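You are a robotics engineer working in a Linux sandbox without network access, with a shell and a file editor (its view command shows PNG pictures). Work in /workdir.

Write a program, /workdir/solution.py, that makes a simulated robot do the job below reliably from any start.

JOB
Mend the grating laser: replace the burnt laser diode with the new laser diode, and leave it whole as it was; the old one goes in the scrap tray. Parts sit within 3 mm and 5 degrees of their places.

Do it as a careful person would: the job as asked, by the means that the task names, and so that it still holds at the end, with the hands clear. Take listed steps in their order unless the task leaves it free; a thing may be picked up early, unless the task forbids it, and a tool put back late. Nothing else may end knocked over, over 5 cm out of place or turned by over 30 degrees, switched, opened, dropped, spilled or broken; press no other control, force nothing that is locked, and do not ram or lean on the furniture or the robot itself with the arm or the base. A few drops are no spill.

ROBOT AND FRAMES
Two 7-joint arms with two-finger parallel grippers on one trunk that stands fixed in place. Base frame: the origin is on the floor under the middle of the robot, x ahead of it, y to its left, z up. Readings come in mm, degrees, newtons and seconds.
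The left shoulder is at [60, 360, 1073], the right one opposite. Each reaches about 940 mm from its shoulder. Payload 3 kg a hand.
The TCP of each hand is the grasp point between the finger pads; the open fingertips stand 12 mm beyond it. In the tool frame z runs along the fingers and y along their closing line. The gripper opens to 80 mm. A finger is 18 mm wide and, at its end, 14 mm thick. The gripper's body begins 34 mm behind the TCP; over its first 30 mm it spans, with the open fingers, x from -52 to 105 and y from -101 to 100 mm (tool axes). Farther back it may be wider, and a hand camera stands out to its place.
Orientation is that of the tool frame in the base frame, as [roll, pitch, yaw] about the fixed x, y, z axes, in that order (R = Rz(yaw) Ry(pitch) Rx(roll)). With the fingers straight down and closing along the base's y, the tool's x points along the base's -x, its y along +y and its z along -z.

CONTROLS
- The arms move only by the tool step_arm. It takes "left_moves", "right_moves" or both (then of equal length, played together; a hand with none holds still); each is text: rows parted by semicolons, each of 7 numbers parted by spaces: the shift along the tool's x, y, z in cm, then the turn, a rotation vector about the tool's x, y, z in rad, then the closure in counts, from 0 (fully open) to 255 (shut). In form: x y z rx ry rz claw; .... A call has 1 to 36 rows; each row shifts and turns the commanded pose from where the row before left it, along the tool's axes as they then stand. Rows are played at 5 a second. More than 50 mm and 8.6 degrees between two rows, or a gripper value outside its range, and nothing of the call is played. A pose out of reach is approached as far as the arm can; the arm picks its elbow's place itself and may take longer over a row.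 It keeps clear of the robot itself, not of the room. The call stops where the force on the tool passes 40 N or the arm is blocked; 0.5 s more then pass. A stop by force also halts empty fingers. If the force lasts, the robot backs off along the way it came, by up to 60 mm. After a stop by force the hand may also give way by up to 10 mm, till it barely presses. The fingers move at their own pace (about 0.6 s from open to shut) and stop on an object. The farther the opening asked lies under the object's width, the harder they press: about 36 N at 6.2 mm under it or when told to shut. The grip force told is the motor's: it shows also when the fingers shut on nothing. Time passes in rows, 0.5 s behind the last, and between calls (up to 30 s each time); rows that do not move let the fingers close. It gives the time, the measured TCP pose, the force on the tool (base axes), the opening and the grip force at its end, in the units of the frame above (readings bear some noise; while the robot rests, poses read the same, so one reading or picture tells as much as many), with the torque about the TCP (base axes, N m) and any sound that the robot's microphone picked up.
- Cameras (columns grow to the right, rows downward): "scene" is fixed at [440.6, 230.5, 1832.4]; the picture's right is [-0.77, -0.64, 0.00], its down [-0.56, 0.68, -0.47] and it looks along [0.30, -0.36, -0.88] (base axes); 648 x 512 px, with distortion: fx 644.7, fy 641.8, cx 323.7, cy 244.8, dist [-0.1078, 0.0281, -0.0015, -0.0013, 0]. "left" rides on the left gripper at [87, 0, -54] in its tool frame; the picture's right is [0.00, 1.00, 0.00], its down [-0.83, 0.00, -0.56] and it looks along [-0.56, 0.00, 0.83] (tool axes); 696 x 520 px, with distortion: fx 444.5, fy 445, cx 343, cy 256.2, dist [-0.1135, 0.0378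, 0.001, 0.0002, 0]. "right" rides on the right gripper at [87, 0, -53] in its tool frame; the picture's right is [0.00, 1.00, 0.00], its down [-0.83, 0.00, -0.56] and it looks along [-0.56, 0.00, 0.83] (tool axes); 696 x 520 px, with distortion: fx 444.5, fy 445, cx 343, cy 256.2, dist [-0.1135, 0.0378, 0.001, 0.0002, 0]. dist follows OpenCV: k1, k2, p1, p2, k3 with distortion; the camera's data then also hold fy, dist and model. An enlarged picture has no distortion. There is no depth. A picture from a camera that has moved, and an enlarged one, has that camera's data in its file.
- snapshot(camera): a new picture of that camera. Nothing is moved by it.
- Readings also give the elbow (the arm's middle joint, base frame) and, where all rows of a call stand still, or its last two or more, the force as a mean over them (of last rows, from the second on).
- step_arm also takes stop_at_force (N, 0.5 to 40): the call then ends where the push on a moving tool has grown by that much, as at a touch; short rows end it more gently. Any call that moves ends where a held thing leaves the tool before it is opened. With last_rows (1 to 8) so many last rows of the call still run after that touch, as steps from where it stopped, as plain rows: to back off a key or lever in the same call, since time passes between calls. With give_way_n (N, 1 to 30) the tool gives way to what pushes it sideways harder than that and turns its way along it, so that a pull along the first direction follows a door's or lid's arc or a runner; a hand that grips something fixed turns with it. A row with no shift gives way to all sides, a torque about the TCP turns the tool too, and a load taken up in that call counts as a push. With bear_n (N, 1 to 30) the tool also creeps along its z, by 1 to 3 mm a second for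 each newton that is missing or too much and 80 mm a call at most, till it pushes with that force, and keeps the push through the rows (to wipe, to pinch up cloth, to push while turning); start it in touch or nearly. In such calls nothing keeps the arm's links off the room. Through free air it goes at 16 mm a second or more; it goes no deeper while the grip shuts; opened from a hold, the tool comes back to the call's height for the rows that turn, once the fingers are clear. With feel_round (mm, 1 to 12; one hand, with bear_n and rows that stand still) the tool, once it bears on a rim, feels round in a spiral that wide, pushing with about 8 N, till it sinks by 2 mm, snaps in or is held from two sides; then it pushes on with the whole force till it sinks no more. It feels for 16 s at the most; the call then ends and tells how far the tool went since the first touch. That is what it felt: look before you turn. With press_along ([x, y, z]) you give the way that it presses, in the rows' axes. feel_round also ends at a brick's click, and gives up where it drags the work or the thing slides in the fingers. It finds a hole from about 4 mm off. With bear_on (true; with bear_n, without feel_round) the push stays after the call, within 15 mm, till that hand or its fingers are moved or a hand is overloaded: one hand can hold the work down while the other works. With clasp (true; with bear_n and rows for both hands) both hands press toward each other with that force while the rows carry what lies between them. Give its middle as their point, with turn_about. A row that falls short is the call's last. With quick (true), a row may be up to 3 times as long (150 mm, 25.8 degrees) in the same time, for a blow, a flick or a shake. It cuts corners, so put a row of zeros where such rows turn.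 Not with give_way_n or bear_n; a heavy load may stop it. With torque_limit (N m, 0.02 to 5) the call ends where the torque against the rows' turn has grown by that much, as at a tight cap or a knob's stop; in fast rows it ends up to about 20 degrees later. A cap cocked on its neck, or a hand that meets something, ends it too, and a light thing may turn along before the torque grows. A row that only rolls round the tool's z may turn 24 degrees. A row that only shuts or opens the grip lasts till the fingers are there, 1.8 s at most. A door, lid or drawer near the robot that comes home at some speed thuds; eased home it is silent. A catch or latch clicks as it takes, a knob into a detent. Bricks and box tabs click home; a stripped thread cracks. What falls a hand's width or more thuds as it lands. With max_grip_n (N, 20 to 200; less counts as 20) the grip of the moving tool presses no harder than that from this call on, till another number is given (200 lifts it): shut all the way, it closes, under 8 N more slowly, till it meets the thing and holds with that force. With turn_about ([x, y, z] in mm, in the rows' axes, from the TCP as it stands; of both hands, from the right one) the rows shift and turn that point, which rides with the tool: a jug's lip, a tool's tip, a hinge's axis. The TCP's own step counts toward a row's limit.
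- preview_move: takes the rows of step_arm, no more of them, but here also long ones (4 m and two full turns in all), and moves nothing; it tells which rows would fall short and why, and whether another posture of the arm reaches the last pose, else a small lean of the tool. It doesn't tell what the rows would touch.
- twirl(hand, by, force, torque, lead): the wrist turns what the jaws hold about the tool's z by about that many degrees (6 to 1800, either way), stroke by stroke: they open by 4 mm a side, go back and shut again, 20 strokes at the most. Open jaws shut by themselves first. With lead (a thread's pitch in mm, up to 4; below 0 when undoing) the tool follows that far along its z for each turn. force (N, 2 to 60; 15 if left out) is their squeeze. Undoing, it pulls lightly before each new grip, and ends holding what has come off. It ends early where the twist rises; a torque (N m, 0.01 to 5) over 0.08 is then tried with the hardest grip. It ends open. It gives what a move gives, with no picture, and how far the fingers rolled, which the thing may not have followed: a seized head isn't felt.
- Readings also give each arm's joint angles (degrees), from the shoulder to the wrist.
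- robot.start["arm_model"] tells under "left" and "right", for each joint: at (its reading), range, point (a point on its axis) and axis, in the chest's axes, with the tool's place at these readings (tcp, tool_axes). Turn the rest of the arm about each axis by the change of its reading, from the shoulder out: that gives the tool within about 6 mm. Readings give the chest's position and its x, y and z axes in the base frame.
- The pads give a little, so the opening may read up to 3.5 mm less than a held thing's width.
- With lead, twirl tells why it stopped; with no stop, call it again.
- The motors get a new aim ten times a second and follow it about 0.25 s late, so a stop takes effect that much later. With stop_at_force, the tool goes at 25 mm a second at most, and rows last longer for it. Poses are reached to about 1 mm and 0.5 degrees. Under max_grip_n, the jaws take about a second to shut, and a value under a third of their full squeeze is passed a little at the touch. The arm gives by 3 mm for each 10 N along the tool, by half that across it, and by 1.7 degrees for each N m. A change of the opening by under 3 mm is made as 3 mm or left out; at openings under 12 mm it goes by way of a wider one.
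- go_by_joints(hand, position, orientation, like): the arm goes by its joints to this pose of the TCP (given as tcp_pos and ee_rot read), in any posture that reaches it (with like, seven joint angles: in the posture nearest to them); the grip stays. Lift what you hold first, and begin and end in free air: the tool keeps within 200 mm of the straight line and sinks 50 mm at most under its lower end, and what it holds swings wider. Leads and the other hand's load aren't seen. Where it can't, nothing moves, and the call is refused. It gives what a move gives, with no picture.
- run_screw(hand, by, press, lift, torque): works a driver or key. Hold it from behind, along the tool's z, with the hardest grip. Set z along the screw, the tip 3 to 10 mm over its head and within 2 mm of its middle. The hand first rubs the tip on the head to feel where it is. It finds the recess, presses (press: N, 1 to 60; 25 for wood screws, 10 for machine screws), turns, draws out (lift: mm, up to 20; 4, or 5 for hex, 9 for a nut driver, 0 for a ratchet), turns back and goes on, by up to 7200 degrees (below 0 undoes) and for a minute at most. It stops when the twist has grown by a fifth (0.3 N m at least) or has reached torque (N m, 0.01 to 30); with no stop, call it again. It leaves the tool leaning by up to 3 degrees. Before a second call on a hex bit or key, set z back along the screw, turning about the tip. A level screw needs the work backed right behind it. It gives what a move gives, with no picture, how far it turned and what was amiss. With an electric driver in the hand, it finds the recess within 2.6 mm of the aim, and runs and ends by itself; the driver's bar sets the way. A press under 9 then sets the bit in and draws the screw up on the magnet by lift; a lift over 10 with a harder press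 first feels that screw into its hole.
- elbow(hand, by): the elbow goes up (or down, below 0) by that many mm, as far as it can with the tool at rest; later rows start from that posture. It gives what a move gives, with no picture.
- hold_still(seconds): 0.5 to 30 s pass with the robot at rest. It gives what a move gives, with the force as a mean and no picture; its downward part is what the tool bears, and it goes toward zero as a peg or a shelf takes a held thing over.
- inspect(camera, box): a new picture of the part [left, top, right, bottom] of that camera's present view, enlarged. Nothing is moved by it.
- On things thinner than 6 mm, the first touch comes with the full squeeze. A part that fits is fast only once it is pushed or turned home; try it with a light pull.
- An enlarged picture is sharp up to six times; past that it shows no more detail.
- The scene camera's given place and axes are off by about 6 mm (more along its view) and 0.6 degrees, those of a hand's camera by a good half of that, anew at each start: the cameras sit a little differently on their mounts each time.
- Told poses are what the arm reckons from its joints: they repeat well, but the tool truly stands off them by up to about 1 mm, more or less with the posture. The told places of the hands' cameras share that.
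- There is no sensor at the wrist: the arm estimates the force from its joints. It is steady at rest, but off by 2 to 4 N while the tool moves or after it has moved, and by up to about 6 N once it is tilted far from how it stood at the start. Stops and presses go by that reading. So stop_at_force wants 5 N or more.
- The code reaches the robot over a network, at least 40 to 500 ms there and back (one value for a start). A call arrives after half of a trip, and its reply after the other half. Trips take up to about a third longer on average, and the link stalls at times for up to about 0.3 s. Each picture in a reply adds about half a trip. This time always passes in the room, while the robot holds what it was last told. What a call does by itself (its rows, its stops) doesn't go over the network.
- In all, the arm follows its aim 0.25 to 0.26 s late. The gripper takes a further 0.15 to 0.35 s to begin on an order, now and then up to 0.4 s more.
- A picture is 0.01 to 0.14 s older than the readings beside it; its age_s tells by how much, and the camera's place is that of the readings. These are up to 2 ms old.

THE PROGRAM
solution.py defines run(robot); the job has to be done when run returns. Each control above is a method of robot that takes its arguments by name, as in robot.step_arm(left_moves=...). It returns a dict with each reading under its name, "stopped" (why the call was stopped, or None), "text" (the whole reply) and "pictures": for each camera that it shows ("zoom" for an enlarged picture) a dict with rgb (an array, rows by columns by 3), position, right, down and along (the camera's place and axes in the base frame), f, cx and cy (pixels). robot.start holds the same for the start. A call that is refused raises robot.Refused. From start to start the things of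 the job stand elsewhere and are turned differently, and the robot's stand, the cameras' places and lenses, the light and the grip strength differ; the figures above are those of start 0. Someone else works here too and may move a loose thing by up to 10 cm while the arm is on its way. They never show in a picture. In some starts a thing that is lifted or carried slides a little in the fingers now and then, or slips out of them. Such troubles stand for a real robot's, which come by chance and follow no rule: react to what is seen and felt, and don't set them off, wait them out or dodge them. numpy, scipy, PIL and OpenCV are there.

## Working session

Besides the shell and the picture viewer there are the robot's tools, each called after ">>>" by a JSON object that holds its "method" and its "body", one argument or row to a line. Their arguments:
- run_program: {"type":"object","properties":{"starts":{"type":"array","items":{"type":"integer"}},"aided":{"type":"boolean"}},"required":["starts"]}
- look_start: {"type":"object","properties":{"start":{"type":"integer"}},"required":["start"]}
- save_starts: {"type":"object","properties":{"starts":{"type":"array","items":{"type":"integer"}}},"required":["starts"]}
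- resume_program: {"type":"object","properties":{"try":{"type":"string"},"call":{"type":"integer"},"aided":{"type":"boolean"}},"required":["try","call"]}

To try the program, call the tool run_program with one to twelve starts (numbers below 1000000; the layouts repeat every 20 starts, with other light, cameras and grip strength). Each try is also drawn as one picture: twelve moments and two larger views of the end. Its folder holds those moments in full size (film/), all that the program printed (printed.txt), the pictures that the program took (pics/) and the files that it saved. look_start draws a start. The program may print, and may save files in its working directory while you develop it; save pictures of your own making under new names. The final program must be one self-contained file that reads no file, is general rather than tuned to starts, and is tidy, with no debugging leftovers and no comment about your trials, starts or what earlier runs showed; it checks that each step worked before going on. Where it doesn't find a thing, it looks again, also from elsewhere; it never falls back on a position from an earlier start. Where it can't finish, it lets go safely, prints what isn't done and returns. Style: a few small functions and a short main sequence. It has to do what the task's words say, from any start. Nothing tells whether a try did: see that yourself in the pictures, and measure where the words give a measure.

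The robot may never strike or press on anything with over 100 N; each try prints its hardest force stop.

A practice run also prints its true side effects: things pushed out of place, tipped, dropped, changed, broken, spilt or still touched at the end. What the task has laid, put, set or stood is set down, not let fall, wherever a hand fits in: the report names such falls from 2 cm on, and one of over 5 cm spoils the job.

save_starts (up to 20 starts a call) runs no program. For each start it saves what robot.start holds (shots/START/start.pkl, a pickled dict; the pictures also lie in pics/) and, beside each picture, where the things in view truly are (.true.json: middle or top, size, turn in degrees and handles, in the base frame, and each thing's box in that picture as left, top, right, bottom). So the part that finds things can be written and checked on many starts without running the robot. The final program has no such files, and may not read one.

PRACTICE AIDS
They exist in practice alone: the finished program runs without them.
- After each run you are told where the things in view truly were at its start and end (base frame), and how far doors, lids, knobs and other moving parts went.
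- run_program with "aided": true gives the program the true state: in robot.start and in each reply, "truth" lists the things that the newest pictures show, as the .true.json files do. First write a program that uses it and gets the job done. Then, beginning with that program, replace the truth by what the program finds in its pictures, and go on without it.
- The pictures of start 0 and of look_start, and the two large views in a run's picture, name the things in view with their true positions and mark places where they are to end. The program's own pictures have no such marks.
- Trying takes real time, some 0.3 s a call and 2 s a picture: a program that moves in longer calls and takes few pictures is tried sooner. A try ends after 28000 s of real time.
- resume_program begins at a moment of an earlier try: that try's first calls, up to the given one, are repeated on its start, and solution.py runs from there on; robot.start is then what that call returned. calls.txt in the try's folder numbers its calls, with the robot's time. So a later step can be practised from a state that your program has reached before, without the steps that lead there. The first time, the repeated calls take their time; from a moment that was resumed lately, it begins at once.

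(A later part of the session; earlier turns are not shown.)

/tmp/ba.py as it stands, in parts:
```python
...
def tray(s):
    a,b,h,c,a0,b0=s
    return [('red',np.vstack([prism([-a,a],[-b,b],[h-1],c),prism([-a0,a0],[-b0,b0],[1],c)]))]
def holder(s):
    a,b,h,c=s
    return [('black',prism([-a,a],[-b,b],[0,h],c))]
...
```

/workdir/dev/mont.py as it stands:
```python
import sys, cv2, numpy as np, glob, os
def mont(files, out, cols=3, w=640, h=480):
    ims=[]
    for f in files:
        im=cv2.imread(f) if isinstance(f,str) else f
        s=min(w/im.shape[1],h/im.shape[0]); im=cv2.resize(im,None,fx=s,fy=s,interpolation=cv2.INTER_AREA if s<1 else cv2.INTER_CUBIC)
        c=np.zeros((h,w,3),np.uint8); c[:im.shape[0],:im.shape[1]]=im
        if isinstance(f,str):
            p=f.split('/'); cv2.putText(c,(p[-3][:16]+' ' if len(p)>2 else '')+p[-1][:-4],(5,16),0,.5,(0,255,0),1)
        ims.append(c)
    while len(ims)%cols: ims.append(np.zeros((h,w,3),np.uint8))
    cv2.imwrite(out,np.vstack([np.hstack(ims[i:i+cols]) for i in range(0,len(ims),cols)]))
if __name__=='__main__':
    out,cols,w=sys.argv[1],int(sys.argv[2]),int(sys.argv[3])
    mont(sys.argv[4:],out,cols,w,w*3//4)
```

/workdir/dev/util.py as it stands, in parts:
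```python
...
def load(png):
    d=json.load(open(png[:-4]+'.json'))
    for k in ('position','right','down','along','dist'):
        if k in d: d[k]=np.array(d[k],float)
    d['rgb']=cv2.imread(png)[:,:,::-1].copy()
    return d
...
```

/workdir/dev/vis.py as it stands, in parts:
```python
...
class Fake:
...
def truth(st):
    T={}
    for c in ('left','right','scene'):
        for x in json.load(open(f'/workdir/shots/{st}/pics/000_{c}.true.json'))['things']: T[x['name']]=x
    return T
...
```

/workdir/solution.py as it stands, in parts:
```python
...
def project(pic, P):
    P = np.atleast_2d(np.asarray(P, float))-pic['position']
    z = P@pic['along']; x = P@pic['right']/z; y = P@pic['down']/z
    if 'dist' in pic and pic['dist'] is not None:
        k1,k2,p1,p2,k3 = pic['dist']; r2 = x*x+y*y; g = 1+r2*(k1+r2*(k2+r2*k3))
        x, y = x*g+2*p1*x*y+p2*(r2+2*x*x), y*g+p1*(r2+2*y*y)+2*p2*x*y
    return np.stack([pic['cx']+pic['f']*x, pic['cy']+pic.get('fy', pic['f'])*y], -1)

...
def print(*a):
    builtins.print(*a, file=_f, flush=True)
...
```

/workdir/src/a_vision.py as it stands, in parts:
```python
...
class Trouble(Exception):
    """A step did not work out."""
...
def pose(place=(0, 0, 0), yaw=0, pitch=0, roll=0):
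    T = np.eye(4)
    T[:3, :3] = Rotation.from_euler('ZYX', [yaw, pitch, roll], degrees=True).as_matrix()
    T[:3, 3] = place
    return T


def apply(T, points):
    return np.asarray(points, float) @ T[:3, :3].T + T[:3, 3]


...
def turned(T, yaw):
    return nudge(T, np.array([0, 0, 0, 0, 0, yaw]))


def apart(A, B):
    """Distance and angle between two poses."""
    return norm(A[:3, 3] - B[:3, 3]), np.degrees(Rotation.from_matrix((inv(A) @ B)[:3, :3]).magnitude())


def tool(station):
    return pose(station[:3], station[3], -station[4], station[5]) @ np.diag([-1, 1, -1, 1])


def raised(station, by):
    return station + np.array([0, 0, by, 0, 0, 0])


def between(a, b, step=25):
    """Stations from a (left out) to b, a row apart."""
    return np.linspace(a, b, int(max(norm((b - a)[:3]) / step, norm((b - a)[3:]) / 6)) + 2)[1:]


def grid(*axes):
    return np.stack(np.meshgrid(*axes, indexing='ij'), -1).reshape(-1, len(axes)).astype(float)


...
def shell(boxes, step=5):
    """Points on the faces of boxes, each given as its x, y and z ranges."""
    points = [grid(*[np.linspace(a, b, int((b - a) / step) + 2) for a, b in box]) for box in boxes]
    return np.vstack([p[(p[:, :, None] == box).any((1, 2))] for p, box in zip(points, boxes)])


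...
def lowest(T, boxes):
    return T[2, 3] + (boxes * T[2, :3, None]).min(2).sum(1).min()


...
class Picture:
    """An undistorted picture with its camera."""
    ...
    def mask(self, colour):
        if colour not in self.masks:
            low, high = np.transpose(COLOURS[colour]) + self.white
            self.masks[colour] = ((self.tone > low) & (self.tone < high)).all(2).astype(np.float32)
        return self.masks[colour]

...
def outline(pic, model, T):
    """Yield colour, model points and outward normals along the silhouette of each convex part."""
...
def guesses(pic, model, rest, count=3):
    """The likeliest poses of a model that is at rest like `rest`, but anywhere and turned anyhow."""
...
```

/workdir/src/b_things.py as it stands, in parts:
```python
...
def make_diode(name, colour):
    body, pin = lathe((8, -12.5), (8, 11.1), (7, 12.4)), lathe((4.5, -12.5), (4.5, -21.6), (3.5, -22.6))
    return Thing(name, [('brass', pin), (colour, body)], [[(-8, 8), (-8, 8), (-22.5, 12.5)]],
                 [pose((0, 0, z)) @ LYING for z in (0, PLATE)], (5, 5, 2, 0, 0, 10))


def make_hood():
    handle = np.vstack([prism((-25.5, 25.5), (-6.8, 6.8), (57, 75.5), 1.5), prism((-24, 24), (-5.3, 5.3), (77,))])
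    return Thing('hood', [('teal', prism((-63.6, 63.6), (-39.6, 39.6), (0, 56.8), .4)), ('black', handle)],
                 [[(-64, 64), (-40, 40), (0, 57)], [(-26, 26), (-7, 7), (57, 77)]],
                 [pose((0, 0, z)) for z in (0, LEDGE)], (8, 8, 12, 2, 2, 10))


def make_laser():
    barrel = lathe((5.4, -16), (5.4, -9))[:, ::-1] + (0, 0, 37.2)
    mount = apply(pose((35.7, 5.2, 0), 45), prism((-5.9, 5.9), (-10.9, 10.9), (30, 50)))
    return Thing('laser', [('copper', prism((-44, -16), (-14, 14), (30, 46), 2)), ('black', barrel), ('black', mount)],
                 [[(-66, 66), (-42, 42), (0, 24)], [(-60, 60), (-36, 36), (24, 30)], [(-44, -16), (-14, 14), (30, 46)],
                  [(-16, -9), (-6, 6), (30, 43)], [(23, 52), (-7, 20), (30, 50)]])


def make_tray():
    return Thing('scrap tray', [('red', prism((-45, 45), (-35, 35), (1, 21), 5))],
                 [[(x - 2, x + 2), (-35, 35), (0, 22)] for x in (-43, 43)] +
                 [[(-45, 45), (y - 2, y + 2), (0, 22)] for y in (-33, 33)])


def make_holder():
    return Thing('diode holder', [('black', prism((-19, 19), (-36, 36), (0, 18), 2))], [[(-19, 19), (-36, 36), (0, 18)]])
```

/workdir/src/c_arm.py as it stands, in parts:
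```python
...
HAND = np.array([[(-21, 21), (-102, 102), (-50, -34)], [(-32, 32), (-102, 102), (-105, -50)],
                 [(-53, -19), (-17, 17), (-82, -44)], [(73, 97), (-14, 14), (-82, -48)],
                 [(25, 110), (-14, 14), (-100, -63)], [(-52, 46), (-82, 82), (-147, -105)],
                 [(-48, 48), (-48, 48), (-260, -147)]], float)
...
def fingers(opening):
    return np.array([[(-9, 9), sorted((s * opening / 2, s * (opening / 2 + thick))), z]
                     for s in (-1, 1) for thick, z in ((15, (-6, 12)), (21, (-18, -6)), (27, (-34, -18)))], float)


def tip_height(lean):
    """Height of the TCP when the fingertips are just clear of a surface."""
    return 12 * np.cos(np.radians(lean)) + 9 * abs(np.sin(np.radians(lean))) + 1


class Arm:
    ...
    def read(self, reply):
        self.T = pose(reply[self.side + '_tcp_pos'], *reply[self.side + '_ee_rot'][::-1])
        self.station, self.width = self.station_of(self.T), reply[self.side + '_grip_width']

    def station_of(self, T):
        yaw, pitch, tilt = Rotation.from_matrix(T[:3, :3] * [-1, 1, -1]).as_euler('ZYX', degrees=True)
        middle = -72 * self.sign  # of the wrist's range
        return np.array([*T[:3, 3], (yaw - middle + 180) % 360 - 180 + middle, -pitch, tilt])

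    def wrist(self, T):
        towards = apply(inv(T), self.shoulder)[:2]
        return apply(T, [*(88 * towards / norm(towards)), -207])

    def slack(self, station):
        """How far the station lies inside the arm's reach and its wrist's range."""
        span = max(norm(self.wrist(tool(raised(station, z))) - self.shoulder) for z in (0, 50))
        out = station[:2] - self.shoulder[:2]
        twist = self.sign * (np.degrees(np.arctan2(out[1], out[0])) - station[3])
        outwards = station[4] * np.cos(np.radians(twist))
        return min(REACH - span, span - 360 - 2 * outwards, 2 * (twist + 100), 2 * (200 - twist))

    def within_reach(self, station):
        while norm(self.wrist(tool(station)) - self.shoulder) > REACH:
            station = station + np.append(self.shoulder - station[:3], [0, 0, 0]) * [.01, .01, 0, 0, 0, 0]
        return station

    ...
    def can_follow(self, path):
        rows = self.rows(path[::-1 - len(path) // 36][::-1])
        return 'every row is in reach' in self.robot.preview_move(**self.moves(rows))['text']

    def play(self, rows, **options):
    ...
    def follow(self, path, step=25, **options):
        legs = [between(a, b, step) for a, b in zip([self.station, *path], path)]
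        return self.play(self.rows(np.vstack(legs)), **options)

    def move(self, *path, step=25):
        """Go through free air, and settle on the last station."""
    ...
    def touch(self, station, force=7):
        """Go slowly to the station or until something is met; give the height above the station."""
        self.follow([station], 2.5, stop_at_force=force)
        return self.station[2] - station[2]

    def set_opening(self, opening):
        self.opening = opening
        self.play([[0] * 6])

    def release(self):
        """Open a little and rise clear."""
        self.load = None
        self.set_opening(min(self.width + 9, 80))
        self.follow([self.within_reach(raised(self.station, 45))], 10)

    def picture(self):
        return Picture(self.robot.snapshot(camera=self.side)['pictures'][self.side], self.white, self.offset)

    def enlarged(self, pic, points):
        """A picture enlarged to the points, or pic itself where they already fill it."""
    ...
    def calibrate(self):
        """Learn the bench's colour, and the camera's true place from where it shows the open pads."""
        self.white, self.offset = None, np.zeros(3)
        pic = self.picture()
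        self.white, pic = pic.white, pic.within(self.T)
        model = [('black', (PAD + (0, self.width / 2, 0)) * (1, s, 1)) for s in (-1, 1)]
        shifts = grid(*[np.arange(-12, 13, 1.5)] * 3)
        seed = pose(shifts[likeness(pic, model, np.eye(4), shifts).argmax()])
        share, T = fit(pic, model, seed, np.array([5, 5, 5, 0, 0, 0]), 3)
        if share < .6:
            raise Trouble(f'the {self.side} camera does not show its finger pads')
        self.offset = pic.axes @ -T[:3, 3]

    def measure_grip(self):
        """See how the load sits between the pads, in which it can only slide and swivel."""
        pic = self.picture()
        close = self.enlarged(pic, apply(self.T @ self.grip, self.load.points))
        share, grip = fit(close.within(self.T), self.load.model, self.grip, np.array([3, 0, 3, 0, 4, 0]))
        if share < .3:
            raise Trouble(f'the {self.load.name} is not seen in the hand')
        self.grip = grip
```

```bash
cd /workdir; cat > src/d_bench.py <<'E'


# ---------------------------------------------------------------- the bench: looking and planning

class Bench:
    """What is known of the work, and the two arms."""

    def __init__(self, robot):
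        self.arms = [Arm(robot, 'right'), Arm(robot, 'left')]
        self.hood, self.laser, self.tray, self.holder = make_hood(), make_laser(), make_tray(), make_holder()
        self.burnt, self.new = make_diode('burnt diode', 'black'), make_diode('new diode', 'brass')
        self.things = [self.hood, self.laser, self.tray, self.holder, self.burnt, self.new]
        self.centre = np.array([700., 0, 870])  # where to look first; corrected once the hood is seen
        self.views, self.clutter = [], np.zeros((0, 3))
        self.seat = None  # the hood's pose in the laser's frame, and the arm that measured it
        self.tried = []

    @property
    def height(self):
        return self.centre[2]

    def other(self, arm):
        return self.arms[arm is self.arms[0]]

    def lookout(self, arm, overhead=False):
        offset = (-90, 60 * arm.sign, 260, -15 * arm.sign, 0) if overhead else (-210, 230 * arm.sign, 330, -42 * arm.sign, 8)
        return arm.within_reach(np.array([*(self.centre + offset[:3]), *offset[3:], 0]))

    def park(self, *arms):
        for arm in arms or sorted(self.arms, key=lambda a: -a.station[2]):
            if apart(arm.T, tool(self.lookout(arm)))[0] > 3:
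                self.travel(arm, self.lookout(arm), 80)

    def look(self, arm, thing, pic=None):
        """Find the thing with this arm's camera from where it is."""
        pic = pic or arm.picture()
        seeds = [] if thing.pose is None else [thing.pose]
        for rest in thing.rests:
            seeds += guesses(pic, thing.model, pose((0, 0, self.height)) @ rest)
        reach = max(4, np.ptp(thing.points) / 12)
        rough = sorted((fit(pic, thing.model, seed, thing.play, reach) for seed in seeds), key=lambda f: -f[0])
        seen = []
        for share, T in rough:
            if share < .25 or len(seen) == 3 or any(apart(T, S)[0] < 3 for S in seen):
                continue
            seen.append(T)
            close = arm.enlarged(pic, apply(T, np.vstack([p for _, p in thing.model])))
            rough_share = share #D
            share, T = fit(close, thing.model, T, thing.play, 3)
            note('look', arm.side, thing.name, f'{rough_share:.2f} {share:.2f}', show(T), shot=(close, thing, T)) #D
            if share > .45:
                if thing is self.hood and thing.pose is not None and apart(T, thing.pose)[1] > 90:
                    T = T @ pose(yaw=180)
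                thing.pose = T
                return True
        note('look', arm.side, thing.name, 'NOT SEEN', [round(f[0], 2) for f in rough], shot=(pic, thing, None)) #D
        return False

    def search(self, thing, arms=None):
        """Find the thing from the lookouts, else from overhead; give the arm that saw it."""
        for overhead in (False, True):
            for arm in arms or self.arms:
                self.park()
                if overhead:
                    self.travel(arm, self.lookout(arm, True), 80)
                if self.look(arm, thing):
                    return arm
        raise Trouble(f'the {thing.name} is nowhere to be seen')

    def backdrop(self):
        """Keep-out slope behind the work, where the leaflet leans."""
        foot = 15 + max([self.centre[0] + 100] + [apply(t.pose, t.points)[:, 0].max() for t in self.things
                                                  if t.pose is not None and t is not self.hood])
        y, z = grid(np.arange(-500, 500, 12), np.arange(0, 270, 12)).T
        return np.stack([foot + .7 * z, self.centre[1] + y, self.height + z], 1)

    def obstacles(self, arm, *skip):
        """Points of everything that this arm's hand must keep clear of."""
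        other = self.other(arm)
        points = [self.clutter, self.backdrop(), apply(other.T, shell(HAND, 10)),
                  apply(other.T, shell(fingers(other.width)))]
        return np.vstack(points + [apply(t.pose, t.points) for t in self.things
                                   if t.pose is not None and t not in (arm.load, *skip)])

    def room(self, arm, station, opening, points, load=None, grip=None):
        """Least clearance of the hand and its load at a station. The fingers get by with less."""
        T, tips = tool(station), fingers(opening)
        rooms = [gap(T, HAND, points), lowest(T, HAND) - self.height,
                 2 * gap(T, tips, points[points[:, 2] > lowest(T, tips)]) + 3,
                 norm(points - arm.wrist(T), axis=1).min() - 60, arm.wrist(T)[2] - 60 - self.height]
        if load:
            rooms.append(gap(T @ grip, load.boxes, points[points[:, 2] > lowest(T @ grip, load.boxes)]) + 3)
        return min(rooms)

    def best(self, arm, places, grip, opening, points, load=None):
        """Of places, given as (pose, cost), the easiest for a thing in this grip: (ease, station, pose)."""
        found = (-99, None, None)
        for T, cost in places:
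            station = arm.station_of(T @ inv(grip))
            cost += norm((station - arm.station)[:4]) / 500
            ease = min(arm.slack(station) / 2, 14) - cost
            if ease > found[0] and abs(station[5]) < 20:
                ease = min(ease, self.room(arm, station, opening, points, load, grip) - cost)
                found = max(found, (ease, station, T), key=lambda f: f[0])
        return found

    def plan(self, thing, grips, starts, goals):
        """The easiest way to take a thing from one of `starts` to one of `goals`, or None.
        Grips are (pose, opening, cost); a way is (arm, grip, opening, station, start)."""
        ways = []
        for arm in self.arms:
            points, free = self.obstacles(arm, thing), self.obstacles(arm, thing, self.goal_of(thing))
            for grip, opening, cost in grips:
                ease, station, start = self.best(arm, starts, grip, opening, points)
                if ease > 0:
                    ease = min(ease, self.best(arm, goals, grip, opening, free, thing)[0])
                if ease > 0:
                    failed = sum(a is arm and norm(s - station) < 12 for a, s in self.tried)
                    ways.append((ease - cost - 4 * failed, arm, grip, opening, station, start))
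        for way in sorted(ways, key=lambda w: -w[0])[:8]:
            note('way', thing.name, way[1].side, f'{way[0]:.1f}', way[4], way[3], len(ways)) #D
            if way[1].can_follow(self.route(way[1], raised(way[4], 50), 80) + [way[4]]):
                return way[1:]

    def goal_of(self, thing):
        return None if thing is self.burnt else self.laser

    def route(self, arm, goal, opening):
        """The lowest clear way to a station: up, across and down."""
        points = self.obstacles(arm)
        for rise in range(0, 241, 15):
            top = min(arm.station[2], goal[2]) + rise
            ends = [raised(s, max(top - s[2], 0)) for s in (arm.station, goal)]
            path = [arm.within_reach(s) for s in (ends[0], *between(*ends))]
            if all(lowest(tool(s), fingers(opening)) > self.height + 15 and
                   self.room(arm, s, opening, points, arm.load, arm.grip) > 14 and
                   (not arm.load or lowest(tool(s) @ arm.grip, arm.load.boxes) > self.height + 15) for s in path):
                break
        return path + [goal]

    def travel(self, arm, goal, opening=None):
        path = self.route(arm, goal, opening or arm.width)
        if opening is not None:
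            arm.move(path[0])
            arm.opening = opening
        arm.move(*path)

    def roughness(self, T, radius):
        """How far from bare the bench looks round T, in the view that shows it best."""
        points = apply(T, grid(*[np.linspace(-r, r, 25) for r in radius], [0]))
        return min(pic.at(edges, points, 9).max() for pic, edges in self.views)

    def bare_spots(self, xs, ys, radius, count):
        spots = [pose((x, y, self.height)) for x, y in grid(xs, ys)]
        return sorted(((T, 40 * self.roughness(T, radius)) for T in spots), key=lambda s: s[1])[:count]
E
cat > src/e_job.py <<'E'


# ---------------------------------------------------------------- handling

def grip_from(rest, surface, along, yaw, lean):
    """The grip that a hand gets on a thing at pose `rest` with its fingertips just above `surface`."""
    return inv(tool([along, 0, surface + tip_height(lean), yaw, lean, 0])) @ rest


HOOD_GRIPS = [(grip_from(np.eye(4), 59, 0, yaw, lean), 32, abs(lean) / 20)
              for yaw in (0, 180) for lean in (-40, -30, -15, 0, 15, 25, 32)]
# Slanted grips serve both a lying and an upright diode.
SLANTED_GRIPS = [(grip_from(LYING, .5, 5, 0, -lean), 25, abs(lean - 46) / 4) for lean in (40, 46, 52)]
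FLAT_GRIPS = [(grip_from(LYING, .5, along, yaw, lean), opening, cost + abs(lean) / 20)
              for yaw, along, opening, cost in ((0, 0, 25, 0), (180, 0, 25, 0), (90, -5, 44, 3), (270, -5, 44, 3))
              for lean in (-45, -30, -15, 0, 15, 26)]


def all_round(T, cost=0):
    return [(turned(T, yaw), cost) for yaw in range(0, 360, 15)]


def standing(T):
    return T[2, 2] > .9


def ways_to_face(bench, thing):
    """Poses as which a thing may be taken: a lying diode lines up as the fingers close."""
    if thing is bench.hood:
        return [(thing.pose, 0)]
    if standing(thing.pose):
        return all_round(thing.pose)
    return [(turned(thing.pose, yaw), abs(yaw) / 5) for yaw in (0, -15, 15)]


def approach(bench, thing, grips, goals):
    """Bring a hand over the thing as last seen from close by; None where no grip suits."""
    for _ in range(4):
        way = bench.plan(thing, grips, ways_to_face(bench, thing), goals)
        if not way:
            return None
        arm, grip, opening, station, start = way
        bench.park(bench.other(arm))
        bench.travel(arm, raised(station, 60), 80)
        before = thing.pose
        if not bench.look(arm, thing):
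            bench.tried.append((arm, station))
            bench.search(thing)
        elif apart(before, thing.pose)[0] < 8 and apart(before, thing.pose)[1] < 10:
            return arm, grip, opening, arm.station_of(thing.pose @ inv(before) @ start @ inv(grip))
    raise Trouble(f'the {thing.name} does not stay where it was seen')


def take(bench, thing, grips, goals):
    """Close a hand on the thing in a grip that suits one of the goals; give the arm, or None."""
    way = approach(bench, thing, grips, goals)
    if not way:
        return None
    arm, grip, opening, station = way
    arm.set_opening(opening)
    arm.move(raised(station, 22))
    short = arm.touch(station)
    if 1 < short < 3.5:
        arm.follow([raised(arm.station, 1)])
    if short < 3.5:
        arm.set_opening(0)
    note('take', thing.name, f'short {short:.1f} width {arm.width}') #D
    if short >= 3.5 or not 10 < arm.width < opening - 4:
        bench.tried.append((arm, station))
        arm.release()
        raise Trouble(f'the fingers missed the {thing.name}')
    arm.load, arm.grip = thing, grip @ pose(inv(tool(station) @ grip)[:3, :3] @ (station - arm.station)[:3])
    return arm


def carry(bench, arm, goals, above):
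    """Bring the load over the easiest goal, see how it sits in the hand, and give that goal."""
    points = bench.obstacles(arm, bench.goal_of(arm.load))
    ease, station, goal = bench.best(arm, goals, arm.grip, arm.width + 9, points, arm.load)
    note('carry', arm.load.name, f'{ease:.1f}', station) #D
    if ease < -4:
        raise Trouble(f'there is no room to put the {arm.load.name}')
    bench.travel(arm, raised(station, above))
    arm.measure_grip()
    return goal


def lay(bench, arm, goals):
    """Set the load down on one of the goals and let go."""
    thing = arm.load
    station = arm.station_of(carry(bench, arm, goals, 30) @ inv(arm.grip))
    arm.move(raised(station, 9))
    short = arm.touch(raised(station, -7), 6)
    note('lay', thing.name, f'short {short:.1f}') #D
    if not 1 < short < 13:
        arm.follow([raised(station, 30)], 10)
        raise Trouble(f'the {thing.name} finds no footing there')
    thing.pose = arm.T @ arm.grip
    arm.release()


def hood_spots(bench):
    x, y = bench.laser.pose[:2, 3]
    spots = bench.bare_spots(x + np.arange(-45, 16, 15), y + np.outer((-1, 1), (210, 230, 250)).ravel(), (55, 75), 6)
    return [(turned(T @ pose(yaw=heading(bench.hood.pose)), yaw), cost + abs(yaw) / 20)
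            for T, cost in spots for yaw in (0, -25, 25)]


def heading(T):
    return np.degrees(np.arctan2(-T[0, 1], T[1, 1]))


def diode_spots(bench):
    """Bare places beside the tray."""
    x, y = bench.tray.pose[:2, 3]
    spots = bench.bare_spots(x + np.arange(-45, 16, 20), y + np.arange(-240, 241, 30), (35, 35), 10)
    return [place for T, cost in spots for place in all_round(T @ LYING, cost)]


def regrip_spots(bench):
    """Those of the bare places from which the new diode can be taken in a slanted grip."""
    grip, opening, _ = SLANTED_GRIPS[1]
    near = [(arm, bench.obstacles(arm, bench.new)) for arm in bench.arms]
    rated = [(T, max(bench.best(arm, [(T, cost)], grip, opening, points)[0] for arm, points in near))
             for T, cost in diode_spots(bench)]
    return [(T, max(0, 6 - ease)) for T, ease in rated if ease > 2]


def tray_spots(bench):
    return [place for x, y in ((0, 0), (-12, 0), (12, 0)) for pitch, z in ((90, 8), (65, 14))
            for place in all_round(bench.tray.pose @ pose((x, y, TRAY_FLOOR + z), 0, pitch), (90 - pitch) / 6)]


def in_tray(bench, diode):
    return (np.abs(apply(inv(bench.tray.pose), diode.pose[:3, 3])) < (42, 32, 24)).all()


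def hold_down(bench, arm):
    """Press the laser on the bench with shut fingertips beside the diode's block."""
    spots = [(bench.laser.pose @ tool([x, y, PLATE + tip_height(lean), yaw, lean, 0]), abs(x + 40) / 12)
             for x, y in ((-53, 0), (-42, -26), (-28, -26), (-14, -24), (0, -18), (4, 0), (0, 18), (-14, 24), (-28, 26))
             for yaw in range(0, 360, 15) for lean in (-40, -25, 20, 32)]
    ease, station, _ = bench.best(arm, spots, np.eye(4), 0, bench.obstacles(arm))
    note('hold', arm.side, f'{ease:.1f}', station) #D
    if ease < -2:
        raise Trouble('there is no room to hold the laser down')
    bench.travel(arm, raised(station, 45), 0)
    arm.move(raised(station, 12))
    if abs(arm.touch(raised(station, -8)) - 7) > 5:
        raise Trouble('the fingertips missed the laser')
    arm.play([[0] * 6] * 8, bear_n=24, bear_on=True, press_along=list(-arm.T[2, :3]))


def pull_out(bench, arm):
    helper = bench.other(arm)
    hold_down(bench, helper)
    stopped = arm.follow([raised(arm.station, 26)], 2.5)['stopped']
    helper.follow([helper.within_reach(raised(helper.station, 45))], 10)
    if stopped:
        raise Trouble(f'the burnt diode does not come out: {stopped}')
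    bench.park(helper)


# ---------------------------------------------------------------- the job

def survey(bench):
    bench.park()
    for arm in bench.arms:
        arm.calibrate()
    bench.search(bench.hood)
    bench.centre = bench.hood.pose[:3, 3] - (50, 0, LEDGE)
    bench.laser.pose = bench.hood.pose @ pose((0, 0, -LEDGE))
    bench.park()
    cells = bench.centre + grid(range(-300, 300, 6), range(-500, 500, 6), [12])
    for arm in bench.arms:
        pic = arm.picture()
        smooth = cv2.GaussianBlur(pic.tone, (0, 0), 1.5)
        bench.views.append((pic, norm(cv2.morphologyEx(smooth, cv2.MORPH_GRADIENT, np.ones((3, 3))), axis=2)))
        bench.clutter = np.vstack([bench.clutter, cells[pic.at(pic.mask('blue'), cells) > 0] + (0, 0, 12)])
        for thing in (bench.tray, bench.holder, bench.new):
            if thing.pose is None:
                bench.look(arm, thing, pic)
    if bench.tray.pose is None:
        bench.search(bench.tray)


def open_laser(bench):
    hood, laser = bench.hood, bench.laser
    if apart(hood.pose, laser.pose)[0] < 150:
        spots = hood_spots(bench)
        arm = take(bench, hood, HOOD_GRIPS, spots)
        if not arm:
            raise Trouble('the hood is out of reach')
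        arm.measure_grip()
        if bench.seat is None:
            bench.seat = arm.T @ arm.grip
        arm.follow([raised(arm.station, 12)], 3)
        arm.move(raised(arm.station, 48))
        lay(bench, arm, spots)
    bench.watcher = bench.search(laser)
    bench.seat_on_laser = inv(laser.pose) @ bench.seat
    bench.burnt.pose = laser.pose @ SOCKET
    note('seat', show(bench.seat_on_laser)) #D


def scrap_burnt_diode(bench):
    diode = bench.burnt
    bench.search(bench.tray)
    bench.search(diode)
    if not in_tray(bench, diode):
        seated = standing(diode.pose)
        arm = take(bench, diode, SLANTED_GRIPS if seated else FLAT_GRIPS, tray_spots(bench))
        if not arm:
            raise Trouble('the burnt diode is out of reach')
        if seated:
            pull_out(bench, arm)
        lay(bench, arm, tray_spots(bench))
        if not bench.look(arm, diode):
            bench.search(diode)
    if not in_tray(bench, diode):
        raise Trouble('the burnt diode is not in the tray')


def fit_new_diode(bench):
    diode, laser = bench.new, bench.laser
    bench.search(laser)
    bench.search(diode)
    arm = take(bench, diode, SLANTED_GRIPS, all_round(laser.pose @ SOCKET))
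    if not arm:
        spots = regrip_spots(bench)
        arm = take(bench, diode, FLAT_GRIPS, spots)
        if not arm:
            raise Trouble('the new diode is out of reach')
        arm.move(raised(arm.station, 20))
        lay(bench, arm, spots)
        bench.search(diode)
        arm = take(bench, diode, SLANTED_GRIPS, all_round(laser.pose @ SOCKET))
        if not arm:
            raise Trouble('the new diode cannot be taken aslant')
    arm.move(raised(arm.station, 20))
    socket = inv(laser.pose) @ carry(bench, arm, all_round(laser.pose @ SOCKET), 45)
    if not bench.look(arm, laser):
        raise Trouble('the socket is not seen')
    station = arm.station_of(laser.pose @ socket @ inv(arm.grip))
    arm.move(raised(station, 15))
    short = arm.touch(station, 6)
    reply = arm.play([[0] * 6] * 10, bear_n=28, feel_round=4, press_along=list(-arm.T[2, :3]))
    note('insert', f'short {short:.1f} end {arm.station[2] - station[2]:.1f}', arm.station - station, reply['text'][-300:]) #D
    diode.pose = arm.T @ arm.grip
    arm.release()
    bench.search(diode)
    note('seated', show(inv(laser.pose) @ diode.pose)) #D


def close_laser(bench):
    hood, laser = bench.hood, bench.laser
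    bench.search(laser, [bench.watcher])
    bench.search(hood)
    seat = laser.pose @ bench.seat_on_laser
    bench.new.pose = laser.pose @ SOCKET
    arm = take(bench, hood, HOOD_GRIPS, [(seat, 0)])
    if not arm:
        raise Trouble('the hood is out of reach')
    arm.move(raised(arm.station, 20))
    carry(bench, arm, [(seat, 0)], 62)
    station = arm.station_of(seat @ inv(arm.grip))
    arm.move(raised(station, 62))
    arm.move(raised(station, 12))
    short = arm.touch(raised(station, -4), 6) - 4
    note('close', f'short {short:.1f}') #D
    hood.pose = arm.T @ arm.grip
    arm.release()
    bench.search(hood)
    note('closed', show(inv(seat) @ hood.pose)) #D


def run(robot):
    bench = Bench(robot)
    for step in (survey, open_laser, scrap_burnt_diode, fit_new_diode, close_laser):
        note('STEP', step.__name__) #D
        step(bench)
    bench.park()
E
python3 - <<'E'
s=open('/workdir/src/c_arm.py').read()
s=s.replace("""        if share < .3:
            raise Trouble(f'the {self.load""","""        note('grip', self.load.name, f'{share:.2f}', show(inv(self.grip) @ grip), shot=(close, self.load, self.T @ grip)) #D
        if share < .3:
            raise Trouble(f'the {self.load""")
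s=s.replace("""        if share < .6:
""","""        note('pads', self.side, f'{share:.2f}', -T[:3, 3]) #D
        if share < .6:
""")
open('/workdir/src/c_arm.py','w').write(s)
E
cat > dev/debug.py <<'E'


# ================= dev only
import pickle, traceback, time
np.set_printoptions(precision=1, suppress=True, linewidth=220)
_LOG, _TRUTH, _SHOTS, _N = [], {}, [], [0]
_out = open('debug.txt', 'w')
_NAMES = {'hood': 'laser hood', 'laser': 'grating laser', 'scrap tray': 'scrap tray', 'diode holder': 'diode holder', 'new diode': 'new laser diode', 'burnt diode': 'burnt laser diode'}
def show(T):
    return f'{T[:3, 3]} yaw {np.degrees(np.arctan2(-T[0, 1], T[1, 1])):.1f} z {np.round(T[:3, 2], 3).tolist()}'
def note(*a, shot=None):
    extra = ''
    if shot:
        pic, thing, T = shot
        t = _TRUTH.get(_NAMES[thing.name])
        if t and T is not None:
            mid = {'hood': [0, 0, 38.5], 'laser': [0, 0, 25], 'scrap tray': [0, 0, 11], 'diode holder': [0, 0, 9]}.get(thing.name, [0, 0, -5])
            extra = f'  ERR {apply(T, mid) - t["centre"]} tyaw {t["yaw"]} tilt {t["tilt"]}'
        im = np.clip(pic.rgb[:, :, ::-1] * 1.2, 0, 255).astype(np.uint8).copy()
        if T is not None:
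            for c, own, n in outline(pic, thing.model, T):
                for q in pic.project(apply(T, own)): cv2.circle(im, tuple(np.round(q).astype(int)), 1, (0, 255, 0), -1)
        name = f'shot{len(_SHOTS):03d}'
        cv2.putText(im, ' '.join(map(str, a))[:44], (5, 510), 0, .8, (255, 255, 0), 2)
        cv2.imwrite(name + '.jpg', im); extra += ' ' + name
        _SHOTS.append(dict(call=_N[0], data=pic.data, white=pic.white, offset=pic.offset, name=thing.name, T=T, truth=t, note=str(a)))
    print(f'[{_N[0]}]', *a, extra, file=_out, flush=True)
_init = Picture.__init__
def _keep(self, data, white=None, offset=(0, 0, 0)):
    _init(self, data, white, offset); self.data, self.offset = data, offset
Picture.__init__ = _keep
class _Spy:
    def __init__(s, robot): s.robot, s.start, s.Refused = robot, robot.start, robot.Refused
    def __getattr__(s, name):
        def call(**k):
            r = getattr(s.robot, name)(**k); _N[0] += 1
            for x in r.get('truth') or []: _TRUTH[x['name']] = x
            if name == 'step_arm':
                h = 'left' if 'left_moves' in k else 'right'
                more = [x for x in r['text'].split('\n') if x.startswith('heard')]
                print(f'    <{_N[0]}> {h[0]} t {r["t"]} n {k[h + "_moves"].count(";") + 1}', np.array(r[h + '_tcp_pos']), np.array(r[h + '_ee_rot']), 'F', np.array(r[h + '_force']), 'w', r[h + '_grip_width'], 'J', np.round(r[h + '_joint angles']).astype(int),
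                      {a: b for a, b in k.items() if 'moves' not in a and a != 'press_along'} or '', r['stopped'] or '', *more, file=_out, flush=True)
            if name == 'preview_move' and 'every row is in reach' not in r['text']: note('PREVIEW', r['text'][:400])
            return r
        return call
_run = run
def run(robot):
    try: _run(_Spy(robot))
    except Exception as e:
        print(traceback.format_exc(), file=_out, flush=True); print('CRASH', repr(e)[:200])
    finally: pickle.dump(_SHOTS, open('shots.pkl', 'wb'))
E
cat > build.sh <<'E'
#!/bin/bash
cd /workdir
if [ "$1" = final ]; then cat src/[a-e]_*.py | grep -v '#D$' > solution.py
else cat src/[a-e]_*.py dev/debug.py > solution.py; [ -n "$1" ] && cat "$1" >> solution.py; fi
python3 -m py_compile solution.py; wc -l solution.py
E
chmod +x build.sh
cat >> dev/vis.py <<'E'
def show(T): return f'{T[:3, 3]} yaw {np.degrees(np.arctan2(-T[0, 1], T[1, 1])):.1f} z {np.round(T[:3, 2], 3).tolist()}'
VERB=[True]
def note(*a,shot=None):
    if VERB[0]: print('    ',*a)
E
cat > dev/offplan.py <<'E'
exec(open('/workdir/dev/vis.py').read())
np.set_printoptions(precision=0)
VERB[0]=False
def place(arm,st,w=80):
    arm.station=np.array(st,float); arm.T=tool(st); arm.width=w
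def setup(st):
    rb=Fake(st); b=Bench(rb); Tr=truth(st); P=lambda n,z:pose([*Tr[n]['centre'][:2],z],Tr[n]['yaw']) if n in Tr else None
    b.laser.pose=P('grating laser',870); b.hood.pose=b.laser.pose@pose((0,0,24)); b.tray.pose=P('scrap tray',870); b.holder.pose=P('diode holder',870)
    b.centre=b.laser.pose[:3,3]-(50,0,0)
    for a in b.arms: place(a,b.lookout(a))
    ly=b.laser.pose[1,3]
    b.roughness=lambda T,r: 0.02 if T[1,3]<ly-100 else .3
    if 'ball driver' in Tr:
        b.clutter=apply(P('ball driver',870),shell([[(-85,-15),(-11,11),(20,24)]]))
    return b,Tr
LAST=[None]
def note(*a,shot=None):
    if a[0] in('way','hold'): LAST[0]=a
def desc(w): return 'NONE' if not w else f'{w[0].side[0]} e{LAST[0][3]} y{w[3][3]:.0f} l{w[3][4]:.0f} o{w[2]}'
def hold(b,arm):
    b.travel=lambda *a:1/0
    try: hold_down(b,arm)
    except (ZeroDivisionError,Trouble): pass
    a=LAST[0]; return f'{a[1][0]} e{a[2]} y{a[3][3]:.0f} l{a[3][4]:.0f} {apply(inv(b.laser.pose),a[3][:3])[:2]}'
if __name__=='__main__':
  for st in map(int,sys.argv[1:]) if sys.argv[1:] else range(20):
    t=time.time(); b,Tr=setup(st); d=Tr['new laser diode']
    D=[pose([*d['centre'][:2],870],d['yaw']+e)@LYING@pose((0,0,5)) for e in (90,-90)]; b.new.pose=D[0]
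    spots=hood_spots(b); w=b.plan(b.hood,HOOD_GRIPS,ways_to_face(b,b.hood),spots); out=f'{st:2} hood {desc(w)}'
    seat=b.hood.pose
    b.hood.pose=b.best(w[0],spots,w[1],30,b.obstacles(w[0],b.hood),b.hood)[2] if w else spots[0][0]
    b.burnt.pose=b.laser.pose@SOCKET
    w=b.plan(b.burnt,SLANTED_GRIPS,ways_to_face(b,b.burnt),tray_spots(b)); out+=f' | burnt {desc(w)}'
    if w:
        place(w[0],w[3],15); w[0].load=b.burnt; out+=' hold '+hold(b,b.other(w[0])); place(w[0],b.lookout(w[0])); w[0].load=None
    b.burnt.pose=None
    for T in D:
        b.new.pose=T; w=b.plan(b.new,SLANTED_GRIPS,ways_to_face(b,b.new),all_round(b.laser.pose@SOCKET))
        if w: out+=f' | direct {desc(w)}'
        else:
            sp=regrip_spots(b); w=b.plan(b.new,FLAT_GRIPS,ways_to_face(b,b.new),sp); out+=f' | stage({len(sp)}) {desc(w)}'
    print(out,f'{time.time()-t:.0f}s',flush=True)
E
python3 dev/offplan.py
```

```text
 0 hood l e10.5 y-72 l32 o32 | burnt l e7.3 y-72 l50 o25 hold r e0.3 y108 l20 [4. 0.] | stage(62) l e-1.5 y-187 l-15 o44 | stage(62) l e-1.5 y-187 l-15 o44 5s
 1 hood r e12.5 y93 l-0 o32 | burnt l e10.4 y-42 l44 o25 hold r e-3.3 y123 l32 [ -0. -18.] | stage(90) l e13.1 y-217 l-0 o25 | stage(90) l e13.1 y-37 l-0 o25 7s
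 2 hood r e12.5 y59 l-0 o32 | burnt r e10.5 y14 l44 o25 hold l e-24.1 y-166 l-40 [-28. -26.] | direct r e5.6 y99 l-40 o25 | stage(82) r e10.1 y-6 l-0 o44 4s
 3 hood l e8.3 y-77 l32 o32 | burnt r e10.4 y58 l44 o25 hold l e-7.0 y-107 l32 [-28.  26.] | stage(71) l e10.3 y14 l-0 o25 | direct l e11.7 y-151 l-40 o25 5s
 4 hood r e12.5 y65 l-0 o32 | burnt l e10.4 y-40 l44 o25 hold r e-2.7 y125 l20 [ 0. 18.] | direct l e3.1 y38 l-40 o25 | stage(125) l e10.1 y-52 l-0 o44 6s
 5 hood r e12.5 y101 l-0 o32 | burnt l e5.6 y-64 l44 o25 hold r e0.7 y131 l20 [ 0. 18.] | stage(64) r e13.0 y8 l-0 o25 | stage(64) r e12.2 y8 l15 o25 7s
 6 hood r e11.8 y85 l15 o32 | burnt r e9.2 y40 l50 o25 hold l e-8.4 y70 l-40 [-53.   0.] | direct l e-1.3 y-194 l-40 o25 | stage(77) NONE 3s
 7 hood r e11.3 y94 l25 o32 | burnt l e10.4 y-71 l44 o25 hold r e0.3 y94 l20 [4. 0.] | stage(34) NONE | stage(34) NONE 4s
 8 hood r e11.3 y88 l25 o32 | burnt l e10.4 y-62 l44 o25 hold r e-3.3 y118 l32 [ -0. -18.] | direct l e11.6 y-197 l-40 o25 | stage(74) l e9.4 y-32 l15 o25 4s
 9 hood r e10.9 y86 l32 o32 | burnt r e10.5 y-19 l44 o25 hold l e-22.7 y-199 l20 [-42. -26.] | stage(83) l e13.1 y-53 l-0 o25 | stage(83) l e13.0 y-53 l-0 o25 7s
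10 hood r e11.8 y33 l15 o32 | burnt r e10.4 y78 l44 o25 hold l e-1.4 y-72 l32 [-42. -26.] | stage(105) l e13.1 y-173 l-0 o25 | direct l e0.9 y22 l-40 o25 4s
11 hood r e11.3 y83 l25 o32 | burnt l e10.5 y-37 l44 o25 hold r e-8.2 y113 l32 [4. 0.] | stage(166) r e10.1 y-22 l-0 o44 | direct l e2.0 y-112 l-46 o25 4s
12 hood r e11.8 y105 l15 o32 | burnt l e10.4 y-45 l44 o25 hold r e-3.0 y120 l20 [ 0. 18.] | stage(76) r e7.2 y-12 l-0 o44 | stage(76) r e7.2 y-12 l-0 o44 6s
13 hood l e10.5 y-90 l32 o32 | burnt l e7.9 y-45 l50 o25 hold r e-4.5 y105 l32 [4. 0.] | stage(75) l e1.3 y-52 l-0 o44 | stage(75) l e5.7 y-52 l-0 o44 7s
14 hood r e7.6 y122 l-40 o32 | burnt l e7.9 y-73 l50 o25 hold r e2.1 y92 l20 [  0. -18.] | stage(116) l e13.1 y7 l-0 o25 | stage(116) l e13.1 y-173 l-0 o25 6s
15 hood r e11.8 y93 l15 o32 | burnt l e10.4 y-42 l44 o25 hold r e-3.3 y123 l32 [  0. -18.] | stage(62) l e2.4 y-50 l-0 o44 | stage(62) r e10.0 y10 l-0 o25 6s
16 hood r e12.5 y87 l-0 o32 | burnt l e10.4 y-33 l44 o25 hold r e-3.2 y132 l20 [ 0. 18.] | stage(77) l e12.3 y50 l-15 o25 | direct l e3.2 y65 l-40 o25 6s
17 hood r e11.8 y81 l15 o32 | burnt l e10.4 y-39 l44 o25 hold r e-7.4 y126 l32 [  0. -18.] | stage(86) NONE | stage(86) NONE 4s
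18 hood r e11.8 y36 l15 o32 | burnt l e10.3 y-39 l44 o25 hold r e-8.6 y111 l32 [-0. 18.] | direct l e0.6 y-151 l-40 o25 | stage(33) r e7.1 y104 l-0 o44 4s
19 hood l e10.5 y-90 l32 o32 | burnt l e10.4 y-45 l44 o25 hold r e-9.3 y105 l32 [  0. -18.] | stage(154) l e13.1 y-12 l-0 o25 | stage(154) l e13.1 y-192 l-0 o25 6s
```

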